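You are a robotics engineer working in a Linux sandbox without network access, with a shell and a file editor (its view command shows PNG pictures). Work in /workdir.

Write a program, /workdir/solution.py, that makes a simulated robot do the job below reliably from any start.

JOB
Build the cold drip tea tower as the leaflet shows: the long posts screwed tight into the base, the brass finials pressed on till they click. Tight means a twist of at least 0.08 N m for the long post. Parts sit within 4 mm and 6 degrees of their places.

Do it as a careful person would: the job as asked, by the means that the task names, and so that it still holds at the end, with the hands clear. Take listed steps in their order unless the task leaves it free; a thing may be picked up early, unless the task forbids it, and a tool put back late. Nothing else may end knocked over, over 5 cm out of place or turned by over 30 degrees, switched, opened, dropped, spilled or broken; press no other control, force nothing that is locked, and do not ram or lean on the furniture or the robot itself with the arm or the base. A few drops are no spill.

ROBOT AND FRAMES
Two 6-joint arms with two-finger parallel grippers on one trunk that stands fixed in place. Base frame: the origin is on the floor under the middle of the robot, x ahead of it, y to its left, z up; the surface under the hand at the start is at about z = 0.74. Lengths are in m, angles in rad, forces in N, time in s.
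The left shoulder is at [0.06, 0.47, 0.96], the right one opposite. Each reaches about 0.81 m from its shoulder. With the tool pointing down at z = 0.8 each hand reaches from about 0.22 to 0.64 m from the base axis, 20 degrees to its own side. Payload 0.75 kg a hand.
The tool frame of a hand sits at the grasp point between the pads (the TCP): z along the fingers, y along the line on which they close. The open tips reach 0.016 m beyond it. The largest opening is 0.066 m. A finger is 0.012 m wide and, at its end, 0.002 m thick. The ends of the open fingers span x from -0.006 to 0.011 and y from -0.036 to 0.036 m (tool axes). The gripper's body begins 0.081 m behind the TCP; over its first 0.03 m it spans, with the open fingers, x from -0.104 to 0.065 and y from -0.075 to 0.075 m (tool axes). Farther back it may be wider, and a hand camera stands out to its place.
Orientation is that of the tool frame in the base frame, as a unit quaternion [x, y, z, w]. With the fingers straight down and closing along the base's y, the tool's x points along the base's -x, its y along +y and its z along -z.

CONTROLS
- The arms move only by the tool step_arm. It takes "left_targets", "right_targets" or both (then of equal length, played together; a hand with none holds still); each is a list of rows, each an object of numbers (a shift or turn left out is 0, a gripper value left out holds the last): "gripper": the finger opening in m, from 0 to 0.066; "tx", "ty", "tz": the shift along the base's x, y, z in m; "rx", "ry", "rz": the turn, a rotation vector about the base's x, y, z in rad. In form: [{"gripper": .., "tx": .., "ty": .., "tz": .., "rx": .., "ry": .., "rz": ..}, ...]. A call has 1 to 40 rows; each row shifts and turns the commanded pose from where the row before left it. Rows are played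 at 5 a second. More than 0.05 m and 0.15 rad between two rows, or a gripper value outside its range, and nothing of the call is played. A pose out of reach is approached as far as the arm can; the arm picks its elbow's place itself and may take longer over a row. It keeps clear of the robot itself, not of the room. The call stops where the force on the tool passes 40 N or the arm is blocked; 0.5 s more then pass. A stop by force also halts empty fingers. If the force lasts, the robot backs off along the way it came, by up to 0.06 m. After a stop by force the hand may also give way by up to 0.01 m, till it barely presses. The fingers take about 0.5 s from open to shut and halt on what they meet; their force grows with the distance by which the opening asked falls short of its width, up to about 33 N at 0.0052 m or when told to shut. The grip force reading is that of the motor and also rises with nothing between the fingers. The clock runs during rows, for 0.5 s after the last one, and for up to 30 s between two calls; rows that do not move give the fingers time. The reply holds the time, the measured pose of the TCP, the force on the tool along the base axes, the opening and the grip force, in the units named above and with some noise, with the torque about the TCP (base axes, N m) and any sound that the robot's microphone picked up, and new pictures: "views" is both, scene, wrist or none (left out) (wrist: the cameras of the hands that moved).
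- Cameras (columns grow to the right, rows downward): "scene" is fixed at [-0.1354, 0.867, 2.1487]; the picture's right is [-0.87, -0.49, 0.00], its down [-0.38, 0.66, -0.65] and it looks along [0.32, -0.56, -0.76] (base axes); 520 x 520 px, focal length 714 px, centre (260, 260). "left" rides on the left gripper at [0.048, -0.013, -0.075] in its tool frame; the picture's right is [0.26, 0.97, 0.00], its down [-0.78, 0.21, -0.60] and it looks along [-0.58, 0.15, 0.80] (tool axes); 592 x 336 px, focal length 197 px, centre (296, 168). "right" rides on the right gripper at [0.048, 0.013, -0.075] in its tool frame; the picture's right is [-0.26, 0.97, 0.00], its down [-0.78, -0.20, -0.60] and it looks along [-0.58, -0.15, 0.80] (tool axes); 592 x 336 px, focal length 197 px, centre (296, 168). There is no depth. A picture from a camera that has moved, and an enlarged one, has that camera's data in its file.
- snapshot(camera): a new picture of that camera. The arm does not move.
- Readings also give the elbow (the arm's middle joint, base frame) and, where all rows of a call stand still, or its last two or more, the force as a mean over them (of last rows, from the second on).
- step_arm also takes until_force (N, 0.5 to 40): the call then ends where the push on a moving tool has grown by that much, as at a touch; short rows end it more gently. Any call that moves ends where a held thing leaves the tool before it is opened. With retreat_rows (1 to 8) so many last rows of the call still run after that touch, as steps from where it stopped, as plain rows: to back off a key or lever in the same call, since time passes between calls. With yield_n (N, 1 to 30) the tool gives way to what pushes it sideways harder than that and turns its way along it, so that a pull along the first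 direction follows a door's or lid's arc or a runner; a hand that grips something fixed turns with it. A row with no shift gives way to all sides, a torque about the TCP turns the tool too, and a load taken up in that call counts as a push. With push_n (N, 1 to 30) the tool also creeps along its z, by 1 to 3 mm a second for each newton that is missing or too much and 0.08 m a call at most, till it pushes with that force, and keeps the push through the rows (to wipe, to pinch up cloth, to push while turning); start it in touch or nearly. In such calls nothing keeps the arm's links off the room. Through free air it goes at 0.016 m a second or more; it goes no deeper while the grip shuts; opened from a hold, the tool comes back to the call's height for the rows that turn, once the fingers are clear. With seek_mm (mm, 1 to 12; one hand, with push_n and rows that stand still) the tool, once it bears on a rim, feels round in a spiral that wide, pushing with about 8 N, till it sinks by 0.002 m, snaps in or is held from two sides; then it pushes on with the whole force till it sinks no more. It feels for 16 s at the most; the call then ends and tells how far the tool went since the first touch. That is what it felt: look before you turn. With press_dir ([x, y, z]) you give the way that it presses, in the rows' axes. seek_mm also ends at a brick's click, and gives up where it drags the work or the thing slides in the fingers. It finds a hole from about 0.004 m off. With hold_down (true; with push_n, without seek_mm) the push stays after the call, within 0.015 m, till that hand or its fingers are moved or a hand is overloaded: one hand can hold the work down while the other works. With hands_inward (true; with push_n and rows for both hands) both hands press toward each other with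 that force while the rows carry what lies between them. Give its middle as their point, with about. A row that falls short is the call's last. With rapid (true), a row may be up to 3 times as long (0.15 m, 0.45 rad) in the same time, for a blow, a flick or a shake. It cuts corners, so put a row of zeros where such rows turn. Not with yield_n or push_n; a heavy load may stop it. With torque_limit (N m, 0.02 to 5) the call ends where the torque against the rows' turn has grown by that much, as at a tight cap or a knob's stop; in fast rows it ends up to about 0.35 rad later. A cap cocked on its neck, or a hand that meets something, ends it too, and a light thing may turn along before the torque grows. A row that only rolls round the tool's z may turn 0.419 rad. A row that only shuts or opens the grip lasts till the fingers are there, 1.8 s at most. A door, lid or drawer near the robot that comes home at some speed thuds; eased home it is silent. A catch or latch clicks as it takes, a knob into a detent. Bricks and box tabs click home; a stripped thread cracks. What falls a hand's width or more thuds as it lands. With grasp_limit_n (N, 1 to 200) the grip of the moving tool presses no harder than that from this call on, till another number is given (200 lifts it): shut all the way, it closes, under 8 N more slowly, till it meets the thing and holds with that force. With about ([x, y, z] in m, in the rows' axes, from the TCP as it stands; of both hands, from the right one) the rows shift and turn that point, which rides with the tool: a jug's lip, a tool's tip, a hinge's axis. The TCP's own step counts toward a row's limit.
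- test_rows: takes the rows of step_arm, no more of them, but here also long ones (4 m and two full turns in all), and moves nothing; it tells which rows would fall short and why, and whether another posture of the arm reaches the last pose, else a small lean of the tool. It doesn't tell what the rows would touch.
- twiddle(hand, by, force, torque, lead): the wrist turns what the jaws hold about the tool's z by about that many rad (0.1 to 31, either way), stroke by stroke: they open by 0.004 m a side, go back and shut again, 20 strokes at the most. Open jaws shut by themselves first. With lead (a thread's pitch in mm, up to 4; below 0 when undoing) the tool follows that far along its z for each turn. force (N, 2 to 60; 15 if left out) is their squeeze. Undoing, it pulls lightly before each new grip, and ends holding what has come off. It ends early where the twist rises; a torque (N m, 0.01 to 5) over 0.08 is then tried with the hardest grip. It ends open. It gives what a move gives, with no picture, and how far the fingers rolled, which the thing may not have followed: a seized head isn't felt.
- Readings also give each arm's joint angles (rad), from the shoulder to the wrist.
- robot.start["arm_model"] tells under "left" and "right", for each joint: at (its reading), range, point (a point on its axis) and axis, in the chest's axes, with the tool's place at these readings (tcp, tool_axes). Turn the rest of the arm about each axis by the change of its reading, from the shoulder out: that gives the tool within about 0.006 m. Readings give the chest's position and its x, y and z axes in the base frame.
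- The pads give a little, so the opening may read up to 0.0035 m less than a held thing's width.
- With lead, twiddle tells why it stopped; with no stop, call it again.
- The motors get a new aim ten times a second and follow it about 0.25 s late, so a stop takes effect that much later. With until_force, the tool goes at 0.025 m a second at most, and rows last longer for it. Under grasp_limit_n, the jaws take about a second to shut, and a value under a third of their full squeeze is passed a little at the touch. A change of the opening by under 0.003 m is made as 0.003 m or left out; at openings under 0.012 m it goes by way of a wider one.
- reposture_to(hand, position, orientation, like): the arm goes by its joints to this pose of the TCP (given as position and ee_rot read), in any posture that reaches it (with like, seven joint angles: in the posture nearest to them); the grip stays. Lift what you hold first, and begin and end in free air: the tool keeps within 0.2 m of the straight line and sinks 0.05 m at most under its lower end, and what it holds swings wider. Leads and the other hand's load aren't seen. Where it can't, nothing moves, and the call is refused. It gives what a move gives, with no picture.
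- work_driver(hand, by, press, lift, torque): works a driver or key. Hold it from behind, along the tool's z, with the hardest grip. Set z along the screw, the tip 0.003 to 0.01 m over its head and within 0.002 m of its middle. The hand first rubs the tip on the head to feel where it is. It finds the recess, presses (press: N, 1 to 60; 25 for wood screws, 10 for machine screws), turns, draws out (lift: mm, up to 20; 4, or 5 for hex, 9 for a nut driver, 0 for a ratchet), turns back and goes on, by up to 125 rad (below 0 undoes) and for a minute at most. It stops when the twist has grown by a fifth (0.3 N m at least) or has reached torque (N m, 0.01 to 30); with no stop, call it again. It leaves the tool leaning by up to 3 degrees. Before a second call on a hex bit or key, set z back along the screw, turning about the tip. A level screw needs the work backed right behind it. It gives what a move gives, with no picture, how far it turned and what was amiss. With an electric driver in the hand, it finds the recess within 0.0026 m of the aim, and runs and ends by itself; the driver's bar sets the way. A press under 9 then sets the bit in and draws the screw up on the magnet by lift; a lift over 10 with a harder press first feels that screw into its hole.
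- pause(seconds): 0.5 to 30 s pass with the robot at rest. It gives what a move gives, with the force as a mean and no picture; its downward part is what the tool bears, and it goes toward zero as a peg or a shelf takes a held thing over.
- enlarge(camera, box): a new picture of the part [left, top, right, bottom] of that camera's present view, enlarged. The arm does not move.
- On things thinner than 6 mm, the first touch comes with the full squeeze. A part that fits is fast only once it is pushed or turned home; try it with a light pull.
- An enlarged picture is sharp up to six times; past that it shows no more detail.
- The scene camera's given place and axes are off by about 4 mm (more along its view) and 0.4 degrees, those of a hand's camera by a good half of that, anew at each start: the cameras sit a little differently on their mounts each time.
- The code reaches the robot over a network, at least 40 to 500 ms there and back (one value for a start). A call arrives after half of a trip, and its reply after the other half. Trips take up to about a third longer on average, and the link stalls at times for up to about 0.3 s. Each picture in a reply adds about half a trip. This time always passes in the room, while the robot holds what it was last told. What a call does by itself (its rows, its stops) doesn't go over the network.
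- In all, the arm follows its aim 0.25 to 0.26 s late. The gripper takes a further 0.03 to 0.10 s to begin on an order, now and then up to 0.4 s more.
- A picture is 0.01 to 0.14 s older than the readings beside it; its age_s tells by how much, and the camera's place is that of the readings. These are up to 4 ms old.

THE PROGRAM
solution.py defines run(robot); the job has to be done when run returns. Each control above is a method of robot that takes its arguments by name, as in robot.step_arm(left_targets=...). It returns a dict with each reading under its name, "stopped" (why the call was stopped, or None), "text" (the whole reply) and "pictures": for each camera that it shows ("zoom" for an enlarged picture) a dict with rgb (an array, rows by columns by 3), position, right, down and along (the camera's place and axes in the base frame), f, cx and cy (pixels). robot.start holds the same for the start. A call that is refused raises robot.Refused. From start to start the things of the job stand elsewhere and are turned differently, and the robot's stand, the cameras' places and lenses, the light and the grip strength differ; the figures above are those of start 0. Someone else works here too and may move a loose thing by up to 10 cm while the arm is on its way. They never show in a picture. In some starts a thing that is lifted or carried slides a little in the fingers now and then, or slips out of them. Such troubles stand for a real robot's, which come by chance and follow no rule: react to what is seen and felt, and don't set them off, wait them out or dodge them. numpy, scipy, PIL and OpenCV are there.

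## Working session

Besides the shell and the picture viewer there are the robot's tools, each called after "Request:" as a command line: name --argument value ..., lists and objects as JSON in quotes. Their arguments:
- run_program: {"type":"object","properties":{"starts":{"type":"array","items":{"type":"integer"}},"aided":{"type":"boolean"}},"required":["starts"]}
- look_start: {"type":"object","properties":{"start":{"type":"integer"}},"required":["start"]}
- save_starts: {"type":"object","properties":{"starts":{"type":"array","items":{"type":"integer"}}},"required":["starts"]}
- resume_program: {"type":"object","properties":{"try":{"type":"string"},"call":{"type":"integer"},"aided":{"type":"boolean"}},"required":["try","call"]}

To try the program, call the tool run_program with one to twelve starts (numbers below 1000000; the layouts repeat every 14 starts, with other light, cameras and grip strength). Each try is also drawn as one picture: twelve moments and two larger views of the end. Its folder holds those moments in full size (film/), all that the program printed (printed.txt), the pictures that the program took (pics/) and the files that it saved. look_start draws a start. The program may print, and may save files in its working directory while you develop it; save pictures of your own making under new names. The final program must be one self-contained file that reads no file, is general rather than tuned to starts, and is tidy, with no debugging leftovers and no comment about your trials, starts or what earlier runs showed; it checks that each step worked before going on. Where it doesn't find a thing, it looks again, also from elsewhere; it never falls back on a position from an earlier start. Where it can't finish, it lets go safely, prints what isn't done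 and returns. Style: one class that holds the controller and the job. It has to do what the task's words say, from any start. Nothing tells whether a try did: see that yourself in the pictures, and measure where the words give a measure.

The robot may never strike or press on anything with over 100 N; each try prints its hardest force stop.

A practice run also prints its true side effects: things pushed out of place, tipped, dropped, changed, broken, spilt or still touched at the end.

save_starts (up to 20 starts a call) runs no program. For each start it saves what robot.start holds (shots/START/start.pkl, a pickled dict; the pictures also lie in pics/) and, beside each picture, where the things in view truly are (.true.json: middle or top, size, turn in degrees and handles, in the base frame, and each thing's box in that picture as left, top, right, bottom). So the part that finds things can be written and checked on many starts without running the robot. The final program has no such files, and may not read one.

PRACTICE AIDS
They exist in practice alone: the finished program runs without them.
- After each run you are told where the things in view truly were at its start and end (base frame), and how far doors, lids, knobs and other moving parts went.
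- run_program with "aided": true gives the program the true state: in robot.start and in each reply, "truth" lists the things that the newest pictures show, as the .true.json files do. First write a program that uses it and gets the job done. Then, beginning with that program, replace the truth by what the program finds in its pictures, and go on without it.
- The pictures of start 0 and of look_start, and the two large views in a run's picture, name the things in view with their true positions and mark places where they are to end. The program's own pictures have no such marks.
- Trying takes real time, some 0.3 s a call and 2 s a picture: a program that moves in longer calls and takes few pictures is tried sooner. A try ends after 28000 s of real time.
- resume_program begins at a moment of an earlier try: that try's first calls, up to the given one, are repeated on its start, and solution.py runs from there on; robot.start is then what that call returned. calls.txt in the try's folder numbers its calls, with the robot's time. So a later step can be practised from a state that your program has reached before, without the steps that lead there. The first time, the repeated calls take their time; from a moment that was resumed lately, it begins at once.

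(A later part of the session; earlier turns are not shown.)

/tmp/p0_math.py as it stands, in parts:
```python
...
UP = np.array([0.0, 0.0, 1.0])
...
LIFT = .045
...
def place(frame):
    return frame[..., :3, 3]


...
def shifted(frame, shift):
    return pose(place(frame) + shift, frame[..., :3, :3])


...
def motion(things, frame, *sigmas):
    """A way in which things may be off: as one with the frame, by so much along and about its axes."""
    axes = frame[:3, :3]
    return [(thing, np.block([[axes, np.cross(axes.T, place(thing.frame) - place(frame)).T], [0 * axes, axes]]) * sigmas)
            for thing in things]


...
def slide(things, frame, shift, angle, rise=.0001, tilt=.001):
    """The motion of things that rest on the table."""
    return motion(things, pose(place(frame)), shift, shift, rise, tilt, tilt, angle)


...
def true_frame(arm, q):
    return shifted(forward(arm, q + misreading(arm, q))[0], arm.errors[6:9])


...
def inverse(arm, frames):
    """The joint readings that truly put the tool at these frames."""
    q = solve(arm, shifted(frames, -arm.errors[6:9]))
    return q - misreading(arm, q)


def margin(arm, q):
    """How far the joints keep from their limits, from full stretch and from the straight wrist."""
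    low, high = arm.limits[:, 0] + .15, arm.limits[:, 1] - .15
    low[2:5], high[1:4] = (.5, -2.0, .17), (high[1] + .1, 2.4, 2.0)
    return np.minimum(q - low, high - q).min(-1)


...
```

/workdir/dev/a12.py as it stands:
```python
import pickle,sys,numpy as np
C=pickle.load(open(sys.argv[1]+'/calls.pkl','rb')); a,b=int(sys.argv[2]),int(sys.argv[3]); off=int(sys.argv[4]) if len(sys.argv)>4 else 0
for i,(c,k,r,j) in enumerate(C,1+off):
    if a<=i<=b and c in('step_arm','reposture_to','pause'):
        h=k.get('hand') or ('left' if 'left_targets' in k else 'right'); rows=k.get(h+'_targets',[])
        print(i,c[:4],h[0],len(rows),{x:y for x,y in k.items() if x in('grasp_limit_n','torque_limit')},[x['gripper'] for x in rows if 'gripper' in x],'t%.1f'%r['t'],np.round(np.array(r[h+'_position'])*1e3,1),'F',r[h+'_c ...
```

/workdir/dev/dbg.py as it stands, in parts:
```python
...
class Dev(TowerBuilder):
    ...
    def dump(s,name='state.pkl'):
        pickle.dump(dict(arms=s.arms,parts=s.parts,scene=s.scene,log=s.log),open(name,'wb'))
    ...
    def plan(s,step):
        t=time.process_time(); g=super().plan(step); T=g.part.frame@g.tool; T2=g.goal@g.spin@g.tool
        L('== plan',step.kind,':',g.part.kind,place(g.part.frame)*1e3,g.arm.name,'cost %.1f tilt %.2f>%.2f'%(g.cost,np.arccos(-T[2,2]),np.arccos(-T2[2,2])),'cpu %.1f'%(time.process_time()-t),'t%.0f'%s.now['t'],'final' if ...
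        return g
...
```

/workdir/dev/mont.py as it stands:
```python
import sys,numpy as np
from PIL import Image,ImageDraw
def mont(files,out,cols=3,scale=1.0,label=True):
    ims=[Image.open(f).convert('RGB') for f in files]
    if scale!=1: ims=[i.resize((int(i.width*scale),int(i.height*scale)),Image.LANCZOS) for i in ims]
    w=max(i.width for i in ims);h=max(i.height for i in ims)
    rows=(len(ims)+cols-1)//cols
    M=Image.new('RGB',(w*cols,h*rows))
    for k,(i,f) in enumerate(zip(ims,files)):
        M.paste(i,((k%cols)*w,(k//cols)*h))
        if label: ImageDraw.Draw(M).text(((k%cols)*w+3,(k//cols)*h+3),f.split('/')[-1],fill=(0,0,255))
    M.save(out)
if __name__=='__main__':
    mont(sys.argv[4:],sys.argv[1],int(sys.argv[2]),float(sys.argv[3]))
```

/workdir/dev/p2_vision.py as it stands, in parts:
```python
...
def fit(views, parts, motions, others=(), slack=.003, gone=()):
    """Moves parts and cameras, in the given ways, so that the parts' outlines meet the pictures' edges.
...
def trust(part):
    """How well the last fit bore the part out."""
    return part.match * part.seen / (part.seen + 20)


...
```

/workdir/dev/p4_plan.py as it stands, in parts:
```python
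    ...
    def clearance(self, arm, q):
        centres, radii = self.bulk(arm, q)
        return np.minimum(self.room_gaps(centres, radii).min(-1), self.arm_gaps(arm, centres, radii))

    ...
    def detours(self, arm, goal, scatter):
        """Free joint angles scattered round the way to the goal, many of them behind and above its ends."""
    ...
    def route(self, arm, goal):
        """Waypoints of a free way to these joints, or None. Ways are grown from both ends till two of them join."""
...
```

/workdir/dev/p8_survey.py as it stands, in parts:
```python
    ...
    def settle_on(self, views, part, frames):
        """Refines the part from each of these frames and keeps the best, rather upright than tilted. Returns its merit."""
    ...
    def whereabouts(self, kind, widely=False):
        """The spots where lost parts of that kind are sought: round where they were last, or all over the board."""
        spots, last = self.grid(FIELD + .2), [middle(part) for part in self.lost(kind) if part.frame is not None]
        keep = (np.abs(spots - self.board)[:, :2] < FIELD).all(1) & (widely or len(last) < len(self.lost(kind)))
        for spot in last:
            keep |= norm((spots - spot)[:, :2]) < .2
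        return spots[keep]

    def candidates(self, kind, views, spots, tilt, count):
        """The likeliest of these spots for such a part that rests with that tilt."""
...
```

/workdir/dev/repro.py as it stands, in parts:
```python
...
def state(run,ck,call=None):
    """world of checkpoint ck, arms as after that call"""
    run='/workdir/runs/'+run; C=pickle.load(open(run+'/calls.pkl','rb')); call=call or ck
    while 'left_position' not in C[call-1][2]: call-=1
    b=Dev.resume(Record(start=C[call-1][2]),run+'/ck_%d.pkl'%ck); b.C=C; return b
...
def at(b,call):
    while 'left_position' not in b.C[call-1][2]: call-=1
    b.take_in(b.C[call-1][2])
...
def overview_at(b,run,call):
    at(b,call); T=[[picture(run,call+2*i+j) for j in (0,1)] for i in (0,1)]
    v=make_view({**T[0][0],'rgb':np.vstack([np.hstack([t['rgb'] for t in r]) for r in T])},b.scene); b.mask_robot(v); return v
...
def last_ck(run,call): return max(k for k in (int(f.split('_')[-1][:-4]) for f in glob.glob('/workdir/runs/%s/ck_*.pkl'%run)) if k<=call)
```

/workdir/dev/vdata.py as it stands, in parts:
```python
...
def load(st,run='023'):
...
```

```bash
cd /workdir; cat > dev/t_r5.py <<'E'
exec(open('/workdir/dev/repro.py').read())
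for R in sorted(glob.glob('/workdir/runs/02[89]_start*')):
    run=os.path.basename(R)
    if not os.path.exists('/workdir/looks/%s/files.pkl'%run): continue
    s=int(run.split('start')[1])
    st=pickle.load(open('/workdir/shots/0/start.pkl','rb'))
    d=json.load(open(R+'/pics/000_scene.json')); d['rgb']=np.array(Image.open(R+'/pics/000_scene.png').convert('RGB')); st['pictures']['scene']=d
    b=Dev(Record(start=st)); b.C=pickle.load(open(R+'/calls.pkl','rb'))
    k=[i+1 for i,c in enumerate(b.C) if c[0]=='enlarge'][0]
    V=[overview_at(b,run,k)]; out=[]
    given=b.scene.frame
    for p in b.candidates('base',V,b.whereabouts('base'),0,4):
        b.scene.frame=given
        m=b.settle_on(V,p,[p.frame])
        a,_=fit(V,[p],[slide([p],p.frame,.003,.03),motion([b.scene],b.scene.frame,0,0,.012,0,0,0)],slack=.003)
        out.append('%.2f>%.2f (%.0f)'%(m,trust(p),a[-1-3]*12))
    cks=sorted(int(f.split('_')[-1][:-4]) for f in glob.glob(R+'/ck_*.pkl'))
    w=pickle.load(open(R+'/ck_%d.pkl'%cks[0],'rb'))
    print(run,out,'calibrated shift',(place(w['scene'].frame)-place(given))@given[:3,:3]*1e3,flush=True)
E
time python3 dev/t_r5.py
```

```text
028_start43 ['0.91>0.91 (4)', '0.28>0.29 (8)', '0.23>0.27 (12)', '0.10>0.16 (18)'] calibrated shift [-2.3  1.5  5. ]
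028_start44 ['0.92>0.93 (5)', '0.23>0.27 (10)', '0.24>0.26 (8)', '0.18>0.17 (7)'] calibrated shift [-2.5  5.2 -1.2]
028_start45 ['0.93>0.93 (3)', '0.21>0.25 (13)', '0.23>0.24 (12)', '0.25>0.24 (2)'] calibrated shift [-0.7  0.7 10.3]
028_start46 ['0.91>0.91 (-6)', '0.28>0.26 (-1)', '0.31>0.31 (-5)', '0.21>0.20 (2)'] calibrated shift [-2.1 -1.6 -0.3]
028_start48 ['0.92>0.91 (5)', '0.23>0.24 (9)', '0.23>0.24 (12)', '0.18>0.19 (35)'] calibrated shift [-3.   2.2 -4.2]
028_start50 ['0.93>0.93 (-6)', '0.27>0.27 (1)', '0.27>0.27 (-0)', '0.26>0.27 (10)'] calibrated shift [-2.5  6.7 -5.5]
028_start51 ['0.93>0.93 (-6)', '0.26>0.26 (-0)', '0.26>0.26 (-1)', '0.38>0.38 (1)'] calibrated shift [-1.2 -1.1 -7.8]
028_start52 ['0.88>0.92 (-8)', '0.31>0.28 (-6)', '0.26>0.26 (-3)', '0.16>0.17 (7)'] calibrated shift [ 5.1 -6.9  1.3]
028_start53 ['0.89>0.93 (10)', '0.26>0.28 (11)', '0.27>0.29 (13)', '0.14>0.15 (10)'] calibrated shift [ 2.9 -5.2  6.9]
028_start54 ['0.92>0.93 (10)', '0.24>0.27 (16)', '0.26>0.29 (15)', '0.16>0.13 (12)'] calibrated shift [3.5 1.4 4.5]
029_start48 ['0.92>0.91 (5)', '0.23>0.25 (9)', '0.23>0.24 (6)', '0.17>0.18 (31)'] calibrated shift [-3.9  2.3 -4.3]
029_start56 ['0.93>0.93 (6)', '0.26>0.28 (8)', '0.17>0.19 (-25)', '0.00>0.11 (7)'] calibrated shift [-1.5  2.1  2.8]
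029_start59 ['0.89>0.93 (-19)', '0.26>0.26 (-3)', '0.26>0.26 (-6)', '0.27>0.30 (37)'] calibrated shift [-1.  -1.7 -3.7]
029_start61 ['0.93>0.93 (6)', '0.23>0.24 (7)', '0.25>0.26 (10)', '0.23>0.22 (-4)'] calibrated shift [-1.8  2.4 -1.7]
029_start63 ['0.91>0.91 (-2)', '0.25>0.26 (2)', '0.27>0.28 (4)', '0.18>0.18 (-7)'] calibrated shift [ 4.7 -4.2 -2.9]
029_start64 ['0.65>0.93 (-14)', '0.28>0.29 (-9)', '0.26>0.25 (-8)', '0.30>0.31 (5)'] calibrated shift [-3.8 -1.6 -3.3]Traceback (most recent call last):
  File "/workdir/dev/t_r5.py", line 18, in <module>
    w=pickle.load(open(R+'/ck_%d.pkl'%cks[0],'rb'))
                                      ~~~^^^
IndexError: list index out of range

real	0m15.231s
user	0m14.629s
sys	0m0.580s
```

```bash
cd /workdir; sed -i "s|    w=pickle.load(open(R+'/ck_%d.pkl'%cks\[0\],'rb'))|    w=pickle.load(open(R+'/ck_%d.pkl'%cks[0],'rb')) if cks else dict(scene=b.scene)|; s|02\[89\]_start\*|029_start6[4-9]|" dev/t_r5.py; python3 dev/t_r5.py; cat runs/029_start65/pics/000_scene.json; cat runs/029_start69/pics/000_scene.json; cat runs/029_start59/pics/000_scene.json
```

```text
029_start64 ['0.65>0.93 (-14)', '0.28>0.29 (-9)', '0.26>0.25 (-8)', '0.30>0.31 (5)'] calibrated shift [-3.8 -1.6 -3.3]
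029_start65 ['0.50>0.93 (17)', '0.18>0.27 (22)', '0.17>0.27 (23)', '0.15>0.16 (-2)'] calibrated shift [-0.  -0.  -1.6]
029_start66 ['0.93>0.93 (-0)', '0.26>0.26 (6)', '0.26>0.25 (5)', '0.24>0.25 (11)'] calibrated shift [ 2.3 -0.5  1.1]
029_start67 ['0.93>0.92 (8)', '0.28>0.29 (12)', '0.25>0.24 (13)', '0.29>0.31 (12)'] calibrated shift [ 3.2 -1.8  6.4]
029_start69 ['0.52>0.93 (-19)', '0.22>0.26 (-4)', '0.22>0.26 (-5)', '0.17>0.17 (10)'] calibrated shift [ 0.  -0.   9.8]
{"position": [0.1568, 0.6863, 1.4383], "right": [-0.869, -0.4948, 0.0], "down": [-0.3218, 0.5653, -0.7595], "along": [0.3758, -0.6601, -0.6505], "f": 530.7, "cx": 260.0, "cy": 260.0, "age_s": 0.082}{"position": [0.275, 0.7113, 1.4373], "right": [-0.9477, -0.3191, 0.0], "down": [-0.2074, 0.616, -0.76], "along": [0.2425, -0.7202, -0.65], "f": 521.0, "cx": 260.0, "cy": 260.0, "age_s": 0.089}{"position": [0.086, 1.1665, 2.0247], "right": [-0.9366, -0.3504, 0.0], "down": [-0.2394, 0.6398, -0.7303], "along": [0.2559, -0.684, -0.6831], "f": 714.3, "cx": 260.0, "cy": 260.0, "age_s": 0.039}
```

```bash
cd /workdir; grep -h -c retrace runs/02[789]_start*/log.txt | tr '\n' ' '; echo; for f in runs/02[6789]_start*/log.txt; do grep -H retrace $f | head -3 | cut -c6-220; done
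```

```text
0 0 2 0 0 0 0 1 0 0 0 0 1 0 2 0 0 0 5 0 0 0 1 1 
027_start33/log.txt:   retrace [('shelf', 108, np.float64(0.38)), ('short post', 214, np.float64(0.56)), ('long post', 23, np.float64(0.3)), ('long post', 0, 0.0), ('long post', 21, np.float64(0.86)), ('glass', 260,
027_start33/log.txt:   retrace [('globe', 155, np.float64(0.14))] [0. 0. 0.]
028_start44/log.txt:   retrace [('base', 151, np.float64(0.88)), ('long post', 108, np.float64(0.99))] [ 1.5 -1.5 22.7]
028_start51/log.txt:   retrace [('base', 204, np.float64(0.91)), ('long post', 24, np.float64(0.96)), ('long post', 134, np.float64(0.78)), ('long post', 0, 0.0)] [1.5 2.5 0. ]
028_start53/log.txt:   retrace [('base', 202, np.float64(0.91))] [ 1.5 -1.5 22.7]
028_start53/log.txt:   retrace [('base', 87, np.float64(0.66)), ('long post', 0, 0.0), ('long post', 49, np.float64(0.94)), ('long post', 140, np.float64(0.67))] [-4.   0.  22.7]
029_start59/log.txt:   retrace [('base', 28, np.float64(0.79)), ('long post', 227, np.float64(0.84)), ('long post', 14, np.float64(0.93)), ('long post', 4, np.float64(1.0))] [  0.    4.  -22.7]
029_start59/log.txt:   retrace [('shelf', 58, np.float64(0.55)), ('globe', 171, np.float64(0.96))] [0. 0. 0.]
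029_start59/log.txt:   retrace [('shelf', 12, np.float64(1.0)), ('globe', 93, np.float64(0.19))] [ 0.  -0.5 37.9]
029_start66/log.txt:   retrace [('base', 107, np.float64(0.78)), ('long post', 0, 0.0), ('long post', 29, np.float64(0.93)), ('long post', 257, np.float64(0.78))] [ 0.  -2.5  0. ]
029_start67/log.txt:   retrace [('base', 179, np.float64(0.9))] [  0.   -1.5 -15.2]
```

```bash
cd /workdir; grep -n -B14 -A3 "does not screw" runs/029_start67/log.txt | cut -c1-190; grep -n -B3 -A3 "no free way" runs/029_start67/log.txt | cut -c1-190
```

```text
135-   639 t1285 long post 93 1.00 [ 31.8   2.2  -2.1   0.1 -12.7] F [-0.7  0.9 -1.5] w34.8
136-      stroke 2.27 off 3.9 y 0.7 tilt 0.56 w 17.8 ff 10.4 Tz 0.15 F [-4.1  0.6  0.4] holder [-0.3  2.1 19.9]
137-   646 t1299 long post 93 0.99 [ 34.    2.3  -2.3   0.2 -12.7] F [-0.4 -0.1 -0.7] w34.8
138-      stroke 2.27 off 4.2 y 0.4 tilt 0.55 w 17.8 ff 10.5 Tz 0.15 F [-3.   0.8  0.3] holder [-0.4  1.4 21.1]
139-   653 t1313 long post 93 1.00 [ 36.3   2.2  -2.2   0.3 -11.6] F [-0.1 -1.  -0.9] w34.8
140-      stroke 2.27 off 3.9 y 0.3 tilt 0.55 w 17.8 ff 9.8 Tz 0.16 F [-3.   0.4 -0.5] holder [-0.3  0.5 21. ]
141-   660 t1327 long post 92 0.99 [ 38.6   2.2  -2.2   0.1 -11.9] F [-0.9  1.8 -1.2] w34.8
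142-      stroke 2.27 off 3.8 y 0.6 tilt 0.55 w 17.8 ff 10.4 Tz 0.15 F [-3.9  1.2  0.8] holder [ 0.   0.9 21. ]
143-   667 t1340 long post 93 1.00 [ 40.8   2.4  -1.9   0.2 -11.6] F [ 0.5  0.5 -0.6] w34.8
144-      stroke 2.27 off 3.4 y 0.7 tilt 0.55 w 17.8 ff 9.8 Tz 0.17 F [-2.6  2.2 -0.4] holder [-0.1  0.4 19.8]
145-   673 t1354 long post 93 1.00 [ 43.1   2.3  -2.2  -0.2 -12.3] F [-0.2  0.3 -0.6] w34.8
146-      stroke 2.27 off 4.0 y 0.6 tilt 0.55 w 17.8 ff 9.6 Tz 0.16 F [-3.2  1.5 -0.9] holder [ 0.4  1.2 20.7]
147-   680 t1367 long post 92 1.00 [ 45.4   2.3  -2.2  -0.2 -12.7] F [-0.9  0.8 -0.4] w34.8
148-      stroke 2.27 off 2.6 y 0.4 tilt 0.56 w 17.8 ff 10.0 Tz 0.15 F [-4.   1.   1.4] holder [-0.3  1.2 20.1]
149:!! SETBACK 687 t1383 long post the post does not screw in
150-   705 t1410 long post 106 1.00 [ 47.6   1.2  -2.5  -1.  -33. ] F [ 0.9 -1.5 -0.6] w34.8
151-      stroke 2.44 off 1.2 y 0.8 tilt 0.64 w 17.9 ff 10.0 Tz 0.13 F [-4.9  0.6  0.9] holder [ 6.   7.1 14.8]
152-   712 t1424 long post 104 0.99 [ 50.1   1.1  -2.7  -1.5 -36.1] F [ 2.9 -1.5 -0.7] w34.9
293-   1129 t2108 finial 53 0.96 [-1.7 -1.1 -5.9 -1.6  0.2  3.5] F [-0.1  0.5 -0.5] w66.0
294-   1131 t2110 finial 53 0.92 [ 0.   0.  -0.   1.1  0.5 -2.2] F [-0.9  0.4 -0.8] w66.0
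295-   1133 t2113 finial 53 0.92 [ 0.2  0.8  0.3  0.4 -1.2  0.6] F [-3.5  1.4  1.4] w36.9
296:!! SETBACK 1137 t2126 finial the left arm finds no free way
297:!! SETBACK 1140 t2133 finial the left arm finds no free way
298:!! SETBACK 1143 t2145 finial the left arm finds no free way
299:!! SETBACK 1146 t2156 finial the left arm finds no free way
300-== plan finial : finial [293.6 -92.8 761.4] right cost 1.4 tilt 0.69>0.88 cpu 4.7 t2184 final
301-   1163 t2206 finial 41 0.83 [  1.2   3.1  -0.8 -46.8   0.2  -6.9] F [ 0.7 -0.5 -0.2] w37.0
302-   1167 t2209 finial 39 0.87 [  0.2  -0.   -0.2 -20.5   0.2   2. ] F [0.5 0.1 1.5] w37.0
```

```bash
cd /workdir; sed -n 100,136p runs/029_start67/log.txt | grep -v "stroke" | cut -c1-150; python3 dev/a12.py runs/029_start67 1133 1160 | cut -c1-200
```

```text
   514 t1059 long post 115 0.89 [-0.3  0.7 -9.3 -6.3  6.1  0. ] F [0.  0.7 0.8] w17.3
   517 t1061 long post 112 0.92 [ 0.9  1.3 -3.4  2.  -1.8  0. ] F [-0.8 -1.3 -0.2] w17.3
   520 t1062 long post 121 0.93 [ -0.4  -0.3 -15.   -2.2   2.2   0. ] F [-0.5  0.4 -2.2] w17.3
   523 t1064 long post 111 0.95 [ 1.8  1.7 -6.3  0.5 -0.9  0. ] F [-2.  -2.3  1.1] w17.3
   526 t1065 long post 118 0.92 [ -0.4  -1.4  -3.  -15.4   1.8   0. ] F [0.6 0.2 0.7] w17.3
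   527 t1067 long post 118 0.92 [0.2] F [-1.1 -1.7  4.8] w17.3
   531 t1070 long post 209 0.98 [-0.   0.  -0.2 -3.8 -2.9  0. ] F [ 3.   3.5 -0.6] w35.3
   545 t1095 long post 93 0.99 [  0.    5.1  -0.2   2.8 -30.6] F [-0.1  0.9  0.1] w36.0
   552 t1109 long post 91 0.99 [  2.3   5.   -0.7   2.3 -28. ] F [-0.3  2.4 -0.1] w34.7
   559 t1122 long post 93 1.00 [  4.5   4.5  -0.8   1.8 -29.6] F [-1.   1.9 -0.5] w34.7
   566 t1136 long post 93 0.99 [  6.8   4.4  -1.2   1.4 -27.1] F [-0.4  0.7 -0.5] w34.7
   572 t1149 long post 93 0.99 [  9.1   4.1  -1.7   1.3 -24.8] F [ 0.1 -0.6 -0.2] w34.7
   579 t1162 long post 93 1.00 [ 11.3   3.7  -1.7   1.1 -24.7] F [-0.9  0.9 -0.4] w34.7
   585 t1176 long post 91 0.99 [ 13.6   3.6  -1.7   1.2 -20.8] F [ 0.   1.1 -0.3] w34.8
   592 t1190 long post 91 1.00 [ 15.9   3.4  -1.8   0.7 -18.8] F [-0.2  1.6 -0.8] w34.9
   599 t1204 long post 93 1.00 [ 18.2   2.9  -2.1   0.5 -20.2] F [-0.1  0.5 -0.7] w34.7
   606 t1218 long post 93 0.99 [ 20.4   2.8  -2.    0.7 -16.4] F [-0.3 -0.1  1.4] w34.7
   613 t1232 long post 93 1.00 [ 22.7   2.4  -2.2   0.5 -17.3] F [-0.6  0.1 -0.4] w34.7
   620 t1246 long post 93 0.99 [ 25.    2.2  -2.2   0.4 -13.6] F [-0.9  1.9  0.2] w34.7
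   627 t1259 long post 93 0.99 [ 27.2   2.1  -2.3   0.5 -12.6] F [-1.1  1.7  0.2] w35.0
   633 t1272 long post 92 1.00 [ 29.5   2.1  -2.2   0.2 -12.8] F [-0.8  0.2 -0.3] w34.8
   639 t1285 long post 93 1.00 [ 31.8   2.2  -2.1   0.1 -12.7] F [-0.7  0.9 -1.5] w34.8
1133 step l 5 {} [] t2112.9 [663.7 178.6 766.9] F [-3.5, 1.4, 1.4] T [-0.02, -0.01, 0.01] w 0.0369 0.1 
1134 step l 1 {'grasp_limit_n': 200} [0.0] t2113.9 [664.  179.5 766.8] F [-3.1, 2.4, 0.6] T [-0.02, -0.04, -0.02] w 0.0201 32.7 
1135 step l 8 {} [] t2116.1 [663.1 181.  807.8] F [4.9, -3.2, -1.4] T [0.04, 0.03, -0.02] w 0.0201 33.2 
1136 step r 19 {} [] t2124.7 [ 249.1 -509.3 1134.6] F [0.9, -1.5, 0.7] T [0.01, -0.06, 0.05] w 0.066 0.0 
1137 repo r 0 {} [] t2125.5 [ 251.2 -509.  1132.6] F [-1.6, -0.2, -0.9] T [0.03, 0.05, -0.04] w 0.066 0.1 
1138 repo l 0 {} [] t2130.5 [663.1 181.9 810.1] F [-1.2, 1.3, -0.3] T [-0.03, -0.01, -0.03] w 0.0201 33.1 
1139 step l 6 {} [] t2132.3 [663.5 181.7 835.1] F [-0.5, 0.1, -2.9] T [-0.01, -0.06, 0.06] w 0.0201 33.0 
1140 repo r 0 {} [] t2133.1 [ 248.9 -508.3 1136.8] F [0.8, -1.1, 0.8] T [-0.03, 0.05, 0.04] w 0.066 0.0 
1141 repo l 0 {} [] t2142.0 [666.  181.1 840. ] F [1.7, -0.2, -0.5] T [0.0, 0.0, -0.02] w 0.02 33.1 
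1142 step l 6 {} [] t2143.8 [665.4 179.9 864.6] F [0.3, 0.0, -3.0] T [-0.02, -0.01, 0.01] w 0.02 32.4 
1143 repo r 0 {} [] t2144.6 [ 245.4 -507.3 1140.4] F [0.4, -0.7, 0.9] T [0.03, 0.05, 0.05] w 0.066 0.0 
1144 repo l 0 {} [] t2153.5 [666.4 178.2 868.9] F [-0.5, -0.1, -0.5] T [0.0, -0.04, 0.01] w 0.02 33.0 
1145 step l 6 {} [] t2155.3 [666.5 176.2 896.9] F [-0.3, -0.2, -1.6] T [-0.02, -0.02, 0.02] w 0.02 33.0 
1146 repo r 0 {} [] t2156.1 [ 242.3 -507.  1144.4] F [0.1, 0.6, -0.7] T [-0.01, 0.03, -0.03] w 0.066 0.0 
1147 repo l 0 {} [] t2164.7 [667.1 174.8 900.6] F [-0.4, 0.4, -0.6] T [0.02, -0.04, 0.02] w 0.02 32.9 
1148 step l 6 {} [] t2166.5 [668.5 173.2 942.4] F [-4.8, 3.1, -1.0] T [-0.03, 0.0, 0.02] w 0.02 32.6 
1149 repo r 0 {} [] t2167.2 [ 238.8 -506.4 1147.8] F [1.1, 1.1, 0.5] T [0.06, -0.04, -0.07] w 0.066 0.0 
1150 step l 37 {} [] t2176.0 [ 287.9 -103.9  811.2] F [-1.6, 3.9, 0.6] T [0.03, 0.04, -0.01] w 0.02 33.2 
1151 repo l 0 {} [] t2176.8 [ 288.6 -105.8  814.9] F [-1.5, 1.5, -1.6] T [0.01, -0.02, 0.01] w 0.02 33.1 
1153 step l 5 {} [] t2178.5 [ 291.8 -112.   795.2] F [-1.1, 1.6, 0.8] T [0.0, 0.03, 0.0] w 0.02 33.6 
1154 step l 7 {} [] t2180.5 [ 292.6 -110.2  779.3] F [-1.1, 2.0, 3.0] T [0.02, 0.01, 0.03] w 0.02 33.1 
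1155 step l 1 {} [0.037] t2181.5 [ 292.1 -109.   775.9] F [-1.5, 4.5, 2.9] T [0.0, -0.02, -0.03] w 0.0369 0.1 
1156 step l 8 {} [] t2183.7 [291.8 -96.3 821. ] F [3.1, -6.3, -0.9] T [0.01, -0.01, -0.01] w 0.037 0.0 
1158 step l 34 {} [] t2197.1 [ 250.   507.8 1137.3] F [0.7, -0.4, 2.3] T [0.01, -0.02, 0.02] w 0.037 0.2 
1159 repo l 0 {} [] t2197.9 [ 252.5  508.6 1135.8] F [-0.6, -0.6, 0.4] T [0.0, -0.04, 0.01] w 0.037 0.0 
1160 step r 26 {} [] t2203.7 [ 285.1 -151.8  800.4] F [0.0, 0.0, 0.4] T [0.03, -0.03, -0.01] w 0.066 0.0 
```

```bash
cd /workdir; cat > dev/a14.py <<'E'
import re,glob,sys
import numpy as np
for f in sorted(glob.glob('/workdir/runs/02[89]_start*/log.txt')):
    seq=[];out=[]
    for l in open(f):
        m=re.match(r'\s+\d+ t\d+ long post \d+ [\d.]+ \[(.*?)\]',l)
        if m and len(m.group(1).split())==5: seq.append([float(x) for x in m.group(1).split()][:2])
        if l.startswith('CKPT') and seq:
            s=np.array(seq); out.append('%.1f>%.1f(%d,%.0f)'%(s[:3,1].max(),s[-1,1],len(s),s[-1,0])); seq=[]
    print(f.split('/')[-2],out)
E
python3 dev/a14.py
```

```text
028_start43 ['5.1>0.7(24,28)', '5.4>0.9(14,30)', '5.7>0.5(12,29)']
028_start44 ['5.6>0.3(41,28)', '4.7>0.8(16,29)', '5.7>0.6(13,29)']
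028_start45 ['5.3>5.3(1,0)']
028_start46 ['5.4>0.5(13,27)', '5.3>0.6(17,31)', '6.1>0.9(11,31)']
028_start48 ['4.9>1.7(23,27)', '5.0>1.7(14,30)', '5.9>0.4(13,31)']
028_start50 ['5.0>1.0(21,28)', '4.7>-0.1(14,27)', '5.0>5.0(1,0)']
028_start51 ['4.6>0.4(20,26)', '5.0>0.1(13,29)', '4.9>-0.1(13,29)']
028_start52 ['5.8>1.6(12,31)', '5.7>0.9(14,30)', '5.7>0.8(11,31)']
028_start53 ['5.3>0.1(27,27)', '5.5>1.2(14,30)', '5.6>0.6(12,29)']
028_start54 ['4.7>0.4(20,26)', '5.5>0.9(14,30)', '4.7>-0.4(13,29)']
029_start48 ['5.0>1.6(24,28)', '4.8>2.0(14,30)', '5.6>0.1(12,29)']
029_start56 ['6.0>1.9(11,31)', '5.4>0.7(13,29)', '5.6>0.7(11,31)']
029_start59 ['5.2>0.4(33,28)', '5.2>1.3(13,29)', '5.4>0.6(12,29)']
029_start61 ['5.1>0.1(27,27)', '5.1>-0.1(14,30)', '4.8>0.2(14,30)']
029_start63 ['3.5>-1.5(44,30)', '4.5>-0.1(13,29)', '5.0>-0.1(14,30)']
029_start64 ['5.1>0.0(34,29)', '5.2>0.6(14,30)', '5.1>0.1(13,27)']
029_start66 ['6.2>1.9(12,31)', '5.7>1.2(14,30)', '5.5>0.7(11,30)']
029_start67 ['5.2>-0.0(27,27)', '5.1>1.1(24,52)', '5.5>0.3(13,29)']
```

```bash
cd /workdir; grep -h "truth  long post" runs/029_start67/log.txt runs/029_start66/log.txt | cut -c1-200; cat > dev/t_r6.py <<'E'
exec(open('/workdir/dev/repro.py').read())
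run='029_start67'; ck=last_ck(run,1130); b=state(run,ck,ck)
step=[s for s in b.steps if not s.done][0]
at(b,ck)
g=b.plan(step); arm=g.arm; at(b,1137); arm.held=g.part; arm.hold=np.linalg.inv(g.tool); arm.grasp=g; at(b,1137)
goal=inverse(arm,shifted(g.goal@g.spin,LIFT*UP)@np.linalg.inv(arm.hold))
np.set_printoptions(precision=3)
print(arm.joints,goal,b.clearance(arm,np.array([arm.joints,goal])),margin(arm,np.array([arm.joints,goal])))
for h in np.arange(0,.35,.04):
    q=inverse(arm,np.array([shifted(true_frame(arm,x),h*UP) for x in (arm.joints,goal)])); print(h,b.clearance(arm,q),margin(arm,q))
for k in range(6):
    t=time.time(); w=b.route(arm,goal); print(None if w is None else [place(true_frame(arm,q)) for q in w],time.time()-t)
for sc in (.04,.08,.12,.16): print(sc,len(b.detours(arm,goal,sc)))
pickle.dump((b.arms,goal),open('/tmp/r6.pkl','wb'))
E
python3 dev/t_r6.py
```

```text
   truth  long post [([0.501, 0.012, 0.838], 96.0, 0, [0.759, 0.917])] est mid [498.5  17.7 838. ] z0 759.0 lean [0. 0.]
   truth  long post [([0.402, 0.068, 0.838], 102.0, 0, [0.759, 0.917])] est mid [397.8  72.2 838. ] z0 759.0 lean [0. 0.]
   truth  long post [([0.4, -0.043, 0.838], 109.0, 0, [0.759, 0.917])] est mid [397.8 -38.7 838. ] z0 759.0 lean [0. 0.]
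   truth  long post [([0.498, -0.094, 0.838], 117.0, 0, [0.759, 0.917])] est mid [500.6 -90.  838. ] z0 759.0 lean [0. 0.]
   truth  long post [([0.401, -0.034, 0.838], 110.0, 0, [0.759, 0.917])] est mid [402.3 -30.8 838. ] z0 759.0 lean [0. 0.]
   truth  long post [([0.398, -0.148, 0.838], 102.0, 0, [0.759, 0.917])] est mid [ 400.7 -144.6  838. ] z0 759.0 lean [0. 0.]
== plan finial : finial [675.9 183.4 764.2] left cost 8.4 tilt 0.72>0.20 cpu 50.6 t2068 [292.4 -91.  761.4]
[-0.502  0.915  1.127  0.451  0.442  2.383] [-1.151  0.981  0.784 -0.141  1.148  0.489] [0.021 0.021] [0.257 0.191]
0.0 [0.021 0.021] [0.257 0.191]
0.04 [0.031 0.03 ] [0.326 0.223]
0.08 [0.041 0.022] [0.384 0.112]
0.12 [0.051 0.032] [ 0.328 -0.118]
0.16 [0.053 0.044] [ 0.277 -0.301]
0.2 [0.053 0.053] [ 0.23  -0.301]
0.24 [0.053 0.053] [ 0.148 -0.301]
0.28 [0.053 0.053] [-0.301 -0.302]
0.32 [0.053 0.053] [-0.301 -0.302]
None 5.105091094970703
None 4.968371391296387
None 5.054631471633911
[array([0.573, 0.131, 1.075]), array([0.292, 0.056, 1.119]), array([ 0.262, -0.078,  0.974]), array([ 0.292, -0.099,  0.817])] 3.654839277267456
None 4.921746015548706
[array([0.613, 0.167, 1.002]), array([0.405, 0.087, 1.081]), array([ 0.333, -0.01 ,  1.05 ]), array([ 0.274, -0.093,  0.905]), array([ 0.292, -0.099,  0.817])] 1.5188355445861816
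0.04 40
0.08 40
0.12 29
0.16 27
```

```bash
cd /workdir; grep -n -B6 -A4 "SETBACK.*shelf" runs/029_start61/log.txt | cut -c1-210
```

```text
185-CKPT 637 flask True cpu 86 wall 1668 mem 319 t 1240.9
186-== plan shelf : shelf [569.4 363.2 761.3] left cost 1.5 tilt 0.16>0.16 cpu 3.6 t1241 final
187-   642 t1253 shelf 84 0.75 [ 1.8  0.3  0.2  1.5 -1.3  0.7] F [ 0.6 -0.5 -0.3] w65.5
188-   644 t1255 shelf 77 0.74 [ 0.1 -0.1  0.1 -0.8 -0.1  2.4] F [-1.3  0.1 -0.1] w65.5
189-   649 t1262 shelf 77 0.74 [-0.9  0.4 -1.3 -0.8 -0.2  6.2] F [ 2.2 -1.6 -1.4] w65.9
190-  [651 step_arm] stopped in row 8 (left hand): the held thing left the tool; the commanded pose is now the measured one ['stopped in row 8 (left hand): the held thing left the tool; the commanded pose is no
191:!! SETBACK 651 t1267 shelf the left arm was stopped in row 8 (left hand): the held thing left the tool; the commanded pose is now the measured one
192-!  search 667 t1294 ['shelf']
193-   found shelf (array([575.3, 370.4, 767.5]), array([  -0. ,   -0.1, 1000. ])) 670 t1302
194-== plan shelf : shelf [575.3 370.4 762.5] left cost 1.6 tilt 0.16>0.16 cpu 3.7 t1302 final
195-   674 t1316 shelf 133 0.76 [ 0.6 -4.4 -0.9 -0.6 -0.1 29.6] F [-0.8 -0.1  1.4] w65.5
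196-   676 t1318 shelf 125 0.78 [ 0.6  0.   0.4 -1.2 -2.7 -0.4] F [-0.3  0.2  0.3] w65.5
197-   681 t1326 shelf 125 0.78 [ -0.5  -0.   -0.3  -5.1 -14.8  -2.7] F [ 3.1 -0.5 -1.5] w65.9
198-  [683 step_arm] stopped in row 8 (left hand): the held thing left the tool; the commanded pose is now the measured one ['stopped in row 8 (left hand): the held thing left the tool; the commanded pose is no
199:!! SETBACK 683 t1330 shelf the left arm was stopped in row 8 (left hand): the held thing left the tool; the commanded pose is now the measured one
200-!  search 696 t1346 ['shelf']
201-   found shelf (array([577.2, 364.9, 763.7]), array([  -0.1,    0.3, 1000. ])) 699 t1356
202-== plan shelf : shelf [577.2 364.9 758.7] left cost 1.7 tilt 0.00>0.00 cpu 3.8 t1356 final
203-   704 t1373 shelf 96 0.80 [ 1.3  1.   2.8  0.3 -1.  -4.9] F [-0.7 -0.6  0.1] w65.5
204-   706 t1375 shelf 86 0.77 [ 0.1  0.1 -0.  -0.5 -1.4 -0.2] F [-1.4 -0.5  0. ] w65.5
205-   709 t1380 shelf 86 0.77 [ 0.7  0.1  0.1  1.3 -4.7  1.6] F [-3.   0.2  1.5] w65.9
206-  [711 step_arm] stopped in row 6 (left hand): the held thing left the tool; the commanded pose is now the measured one ['stopped in row 6 (left hand): the held thing left the tool; the commanded pose is no
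207:!! SETBACK 711 t1384 shelf the left arm was stopped in row 6 (left hand): the held thing left the tool; the commanded pose is now the measured one
208-!  search 724 t1400 ['shelf']
209-   found shelf (array([579.5, 366.5, 765. ]), array([  -0.1,    0.1, 1000. ])) 727 t1408
210-== plan shelf : shelf [389.7 262.9 761.3] left cost 1.8 tilt 0.00>0.00 cpu 4.0 t1408 final
211-   731 t1424 shelf 113 0.90 [ 0.9  1.1 -0.6 -0.6  0.3 -0.4] F [ 0.5 -0.2  0.2] w65.5
```

```bash
cd /workdir; python3 dev/a12.py runs/029_start61 645 652 | cut -c1-200; python3 dev/a12.py runs/029_start61 679 684 | cut -c1-200;  python3 dev/a12.py runs/029_start61 707 712 | cut -c1-200; python3 dev/a12.py runs/029_start61 733 742 | cut -c1-200; sed -n 211,216p runs/029_start61/log.txt | cut -c1-180;  grep -n -A8 "plan shelf" runs/029_start61/log.txt | tail -32 | cut -c1-150; grep -h "SETBACK.*left the tool" runs/02[5-9]*/log.txt | cut -c1-60
```

```text
645 step l 5 {} [] t1257.1 [554.9 415.5 789.5] F [-2.7, -0.2, 1.1] T [0.04, 0.03, 0.05] w 0.0659 0.0 
646 step l 2 {} [] t1258.3 [551.7 416.  786.5] F [2.2, -0.6, -0.4] T [-0.06, 0.0, -0.05] w 0.0659 0.0 
647 step l 5 {} [] t1260.0 [552.4 416.2 773.4] F [-1.0, -0.7, 1.1] T [0.0, -0.02, 0.04] w 0.0659 0.0 
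648 step l 2 {} [] t1261.2 [556.6 414.2 776.5] F [-3.1, 0.2, 0.4] T [-0.04, -0.02, -0.02] w 0.0659 0.1 
649 step l 2 {} [] t1262.3 [555.8 415.5 776.5] F [2.2, -1.6, -1.4] T [-0.02, -0.05, 0.02] w 0.0659 0.0 
650 step l 1 {'grasp_limit_n': 200} [0.0] t1264.0 [555.4 415.8 776. ] F [4.0, -0.7, 0.9] T [0.05, 0.07, 0.06] w 0.0533 33.3 
651 step l 8 {} [] t1266.6 [555.8 415.5 821.8] F [-1.1, -0.1, -1.5] T [-0.03, -0.03, -0.05] w 0.0 26.3 stopped in row 8 (left hand): the held thing left the tool; the commanded pose is now the measure
652 repo l 0 {} [] t1267.7 [556.5 415.5 821.9] F [1.0, 0.0, 0.0] T [0.0, 0.06, 0.0] w 0.0 26.2 
679 step l 5 {} [] t1323.2 [520.2 369.2 773.3] F [-1.4, 0.4, 0.5] T [0.04, 0.02, -0.02] w 0.0659 0.0 
680 step l 2 {} [] t1324.4 [524.8 367.  776.3] F [-2.5, 0.5, 0.8] T [-0.02, -0.04, -0.01] w 0.0659 0.1 
681 step l 2 {} [] t1325.5 [522.5 368.1 775.2] F [3.1, -0.5, -1.5] T [0.01, -0.01, 0.03] w 0.0659 0.1 
682 step l 1 {'grasp_limit_n': 200} [0.0] t1327.2 [522.  368.9 775.5] F [1.7, -0.3, -0.3] T [-0.08, -0.13, 0.06] w 0.0533 32.8 
683 step l 8 {} [] t1329.6 [525.2 369.3 819.3] F [1.0, 0.0, -2.2] T [-0.01, -0.02, -0.02] w 0.0 24.0 stopped in row 8 (left hand): the held thing left the tool; the commanded pose is now the measured 
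684 repo l 0 {} [] t1330.7 [525.6 369.5 819.5] F [-0.8, 0.0, -0.5] T [-0.01, -0.02, 0.02] w 0.0 23.6 
707 step l 5 {} [] t1377.3 [526.6 376.1 787. ] F [-1.2, 0.3, 0.0] T [0.01, 0.01, -0.01] w 0.0659 0.1 
708 step l 5 {} [] t1379.1 [523.  376.8 773.7] F [0.5, 0.3, 0.9] T [0.0, 0.04, 0.06] w 0.0659 0.1 
709 step l 2 {} [] t1380.2 [524.  376.5 773.9] F [-3.0, 0.2, 1.5] T [0.02, 0.0, 0.05] w 0.0659 0.0 
710 step l 1 {'grasp_limit_n': 200} [0.0] t1381.9 [525.9 376.5 774.2] F [-0.4, 0.2, 0.5] T [0.03, 0.09, -0.03] w 0.0529 32.7 
711 step l 8 {} [] t1383.8 [527.9 376.3 811.8] F [0.0, -1.3, -1.6] T [-0.04, -0.05, 0.03] w 0.0 24.3 stopped in row 6 (left hand): the held thing left the tool; the commanded pose is now the measured 
712 repo l 0 {} [] t1384.8 [528.1 376.5 812.1] F [-0.9, 0.0, -0.3] T [-0.05, -0.05, -0.05] w 0.0 23.8 
733 step l 2 {} [] t1426.5 [376.3 316.1 801.3] F [0.4, -0.4, 1.3] T [0.0, 0.03, -0.07] w 0.0659 0.0 
735 step l 5 {} [] t1428.7 [376.3 316.  785.9] F [-0.4, -0.2, 1.3] T [0.01, 0.06, 0.01] w 0.0659 0.0 
736 step l 4 {} [] t1430.2 [376.8 316.4 773. ] F [0.5, 0.2, 1.0] T [0.03, 0.01, -0.02] w 0.0659 0.0 
737 step l 2 {} [] t1431.4 [376.7 316.2 774.2] F [-2.3, 0.6, 0.5] T [-0.02, -0.04, -0.03] w 0.0659 0.0 
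738 step l 1 {'grasp_limit_n': 200} [0.0] t1433.0 [377.2 315.7 774.4] F [-1.5, -0.5, -0.1] T [0.08, 0.04, -0.05] w 0.0533 33.0 
739 step l 8 {} [] t1435.4 [377.7 315.6 822.7] F [-0.6, 0.2, -2.9] T [0.05, 0.01, -0.01] w 0.0533 33.1 
740 step l 31 {} [] t1443.8 [471.2 109.2 948.6] F [-3.8, 2.9, -2.2] T [0.01, 0.0, -0.02] w 0.0533 32.7 
741 repo l 0 {} [] t1444.7 [472.7 108.2 945.8] F [4.2, -4.0, -0.3] T [0.0, 0.01, -0.02] w 0.0533 33.1 
742 step r 39 {} [] t1453.4 [ 497.5 -103.6  959.1] F [-2.3, -0.2, 0.6] T [0.03, -0.01, 0.05] w 0.0655 0.1 
   731 t1424 shelf 113 0.90 [ 0.9  1.1 -0.6 -0.6  0.3 -0.4] F [ 0.5 -0.2  0.2] w65.5
   734 t1426 shelf 111 0.93 [-0.   0.   0.1 -0.  -0.9 -0.2] F [ 0.  -1.5 -0.1] w65.5
   737 t1431 shelf 111 0.93 [-0.3  0.2 -0.2  0.5  0.5  3.7] F [-2.3  0.6  0.5] w65.9
   745 t1454 shelf 229 0.72 [ -2.5   4.2 -18.2  -4.3 -14.5  -4.8] F [ 2.1 -2.8 -0.8] w52.9
   748 t1457 shelf 226 0.73 [ 0.6 -0.9 -8.4 -1.1  0.   3.9] F [ 5.7 -4.8 -0.2] w52.9
   751 t1459 shelf 225 0.73 [-0.7  0.6 -5.2  6.4  5.5 -3.7] F [ 4.  -3.  -1.4] w52.9
197-   681 t1326 shelf 125 0.78 [ -0.5  -0.   -0.3  -5.1 -14.8  -2.7] F [ 3.1 -0.5 -1.5] w65.9
198-  [683 step_arm] stopped in row 8 (left hand): the held thing left the tool; the commanded pose is now the measured one ['stopped in row 8 (left h
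199-!! SETBACK 683 t1330 shelf the left arm was stopped in row 8 (left hand): the held thing left the tool; the commanded pose is now the measured one
200-!  search 696 t1346 ['shelf']
201-   found shelf (array([577.2, 364.9, 763.7]), array([  -0.1,    0.3, 1000. ])) 699 t1356
202:== plan shelf : shelf [577.2 364.9 758.7] left cost 1.7 tilt 0.00>0.00 cpu 3.8 t1356 final
203-   704 t1373 shelf 96 0.80 [ 1.3  1.   2.8  0.3 -1.  -4.9] F [-0.7 -0.6  0.1] w65.5
204-   706 t1375 shelf 86 0.77 [ 0.1  0.1 -0.  -0.5 -1.4 -0.2] F [-1.4 -0.5  0. ] w65.5
205-   709 t1380 shelf 86 0.77 [ 0.7  0.1  0.1  1.3 -4.7  1.6] F [-3.   0.2  1.5] w65.9
206-  [711 step_arm] stopped in row 6 (left hand): the held thing left the tool; the commanded pose is now the measured one ['stopped in row 6 (left h
207-!! SETBACK 711 t1384 shelf the left arm was stopped in row 6 (left hand): the held thing left the tool; the commanded pose is now the measured one
208-!  search 724 t1400 ['shelf']
209-   found shelf (array([579.5, 366.5, 765. ]), array([  -0.1,    0.1, 1000. ])) 727 t1408
210:== plan shelf : shelf [389.7 262.9 761.3] left cost 1.8 tilt 0.00>0.00 cpu 4.0 t1408 final
211-   731 t1424 shelf 113 0.90 [ 0.9  1.1 -0.6 -0.6  0.3 -0.4] F [ 0.5 -0.2  0.2] w65.5
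212-   734 t1426 shelf 111 0.93 [-0.   0.   0.1 -0.  -0.9 -0.2] F [ 0.  -1.5 -0.1] w65.5
213-   737 t1431 shelf 111 0.93 [-0.3  0.2 -0.2  0.5  0.5  3.7] F [-2.3  0.6  0.5] w65.9
214-   745 t1454 shelf 229 0.72 [ -2.5   4.2 -18.2  -4.3 -14.5  -4.8] F [ 2.1 -2.8 -0.8] w52.9
215-   748 t1457 shelf 226 0.73 [ 0.6 -0.9 -8.4 -1.1  0.   3.9] F [ 5.7 -4.8 -0.2] w52.9
216-   751 t1459 shelf 225 0.73 [-0.7  0.6 -5.2  6.4  5.5 -3.7] F [ 4.  -3.  -1.4] w52.9
217-   752 t1462 shelf 225 0.73 [14.3] F [ 0.3  0.7 -1.2] w52.9
218-   753 t1464 shelf 225 0.73 [0.5] F [-0.4 -0.5  0.6] w52.9
--
286:== plan shelf : shelf [579.5 366.5 760. ] left cost 1.7 tilt 0.40>0.40 cpu 1.7 t1756 final
287-   944 t1771 shelf 132 0.82 [ 0.5 -0.9  1.5 -1.1  0.9 -4.9] F [ 1.4  1.4 -0.5] w35.2
288-   947 t1774 shelf 111 0.81 [-0.1  0.2  0.3  1.1 -0.4  0. ] F [2.4 1.6 0.3] w35.2
289-   950 t1779 shelf 111 0.81 [ 0.1 -0.6  0.1 -5.   2.7  8.9] F [ 2.8 -0.9 -1.5] w65.9
290-   961 t1804 shelf 213 0.88 [ -4.9   1.4 -24.2  -0.5  -3.   42.8] F [ 3.4 -3.7 -0.1] w53.3
291-   964 t1806 shelf 198 0.89 [ -0.7  -0.3 -15.1  -2.8   0.4   0.2] F [ 3.1 -3.1  0.1] w53.3
292-   967 t1809 shelf 198 0.87 [-0.   0.8 -8.3 -1.   1.1 -3.3] F [ 4.3 -4.3  0.1] w53.3
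293-   970 t1811 shelf 191 0.86 [ 0.8  0.3 -5.8 -2.1 -0.2 -1.9] F [ 3.4 -3.6  0. ] w53.3
294-   971 t1814 shelf 191 0.86 [14.3] F [ 4.  -3.9 -0.4] w53.3
!! SETBACK 651 t1267 shelf the left arm was stopped in row 8
!! SETBACK 683 t1330 shelf the left arm was stopped in row 8
!! SETBACK 711 t1384 shelf the left arm was stopped in row 6
!! SETBACK 965 t1525 shelf the left arm was stopped in row 7
!! SETBACK 1149 t1768 globe the right arm was stopped in row
!! SETBACK 753 t1446 finial the left arm was stopped in row 
```

```bash
cd /workdir; python3 - <<'E'
import pickle
m=pickle.load(open('looks/029_start61/files.pkl','rb'))
ks=[k for k in sorted(m) if 638<k<735]; print([(k,m[k].split('/')[-1]) for k in ks])
import subprocess
sel=[m[k][:-4]+'png' for k in ks if k in (642,644,674,676,704,706,731,734)]
subprocess.run(['python3','dev/mont.py','/tmp/m.png','4','0.7']+sel)
E
cat runs/029_start61/printed.txt | cut -c1-200 | head -20
```

```text
[(642, '692_zoom.json'), (644, '694_zoom.json'), (656, '706_zoom.json'), (664, '714_zoom.json'), (665, '715_zoom.json'), (666, '716_zoom.json'), (667, '717_zoom.json'), (670, '720_left.json'), (674, '725_zoom.json'), (676, '727_zoom.json'), (688, '739_zoom.json'), (693, '744_zoom.json'), (694, '745_zoom.json'), (695, '746_zoom.json'), (696, '747_zoom.json'), (699, '750_left.json'), (704, '755_zoom.json'), (706, '757_zoom.json'), (716, '768_zoom.json'), (721, '773_zoom.json'), (722, '774_zoom.json'), (723, '775_zoom.json'), (724, '776_zoom.json'), (727, '779_left.json'), (731, '783_zoom.json'), (734, '786_zoom.json')]
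Setback: the left arm was stopped in row 8 (left hand): the held thing left the tool; the commanded pose is now the measured one.
Setback: the left arm was stopped in row 8 (left hand): the held thing left the tool; the commanded pose is now the measured one.
Setback: the left arm was stopped in row 6 (left hand): the held thing left the tool; the commanded pose is now the measured one.
Setback: the glass is not where it was.
The tower is built.
```

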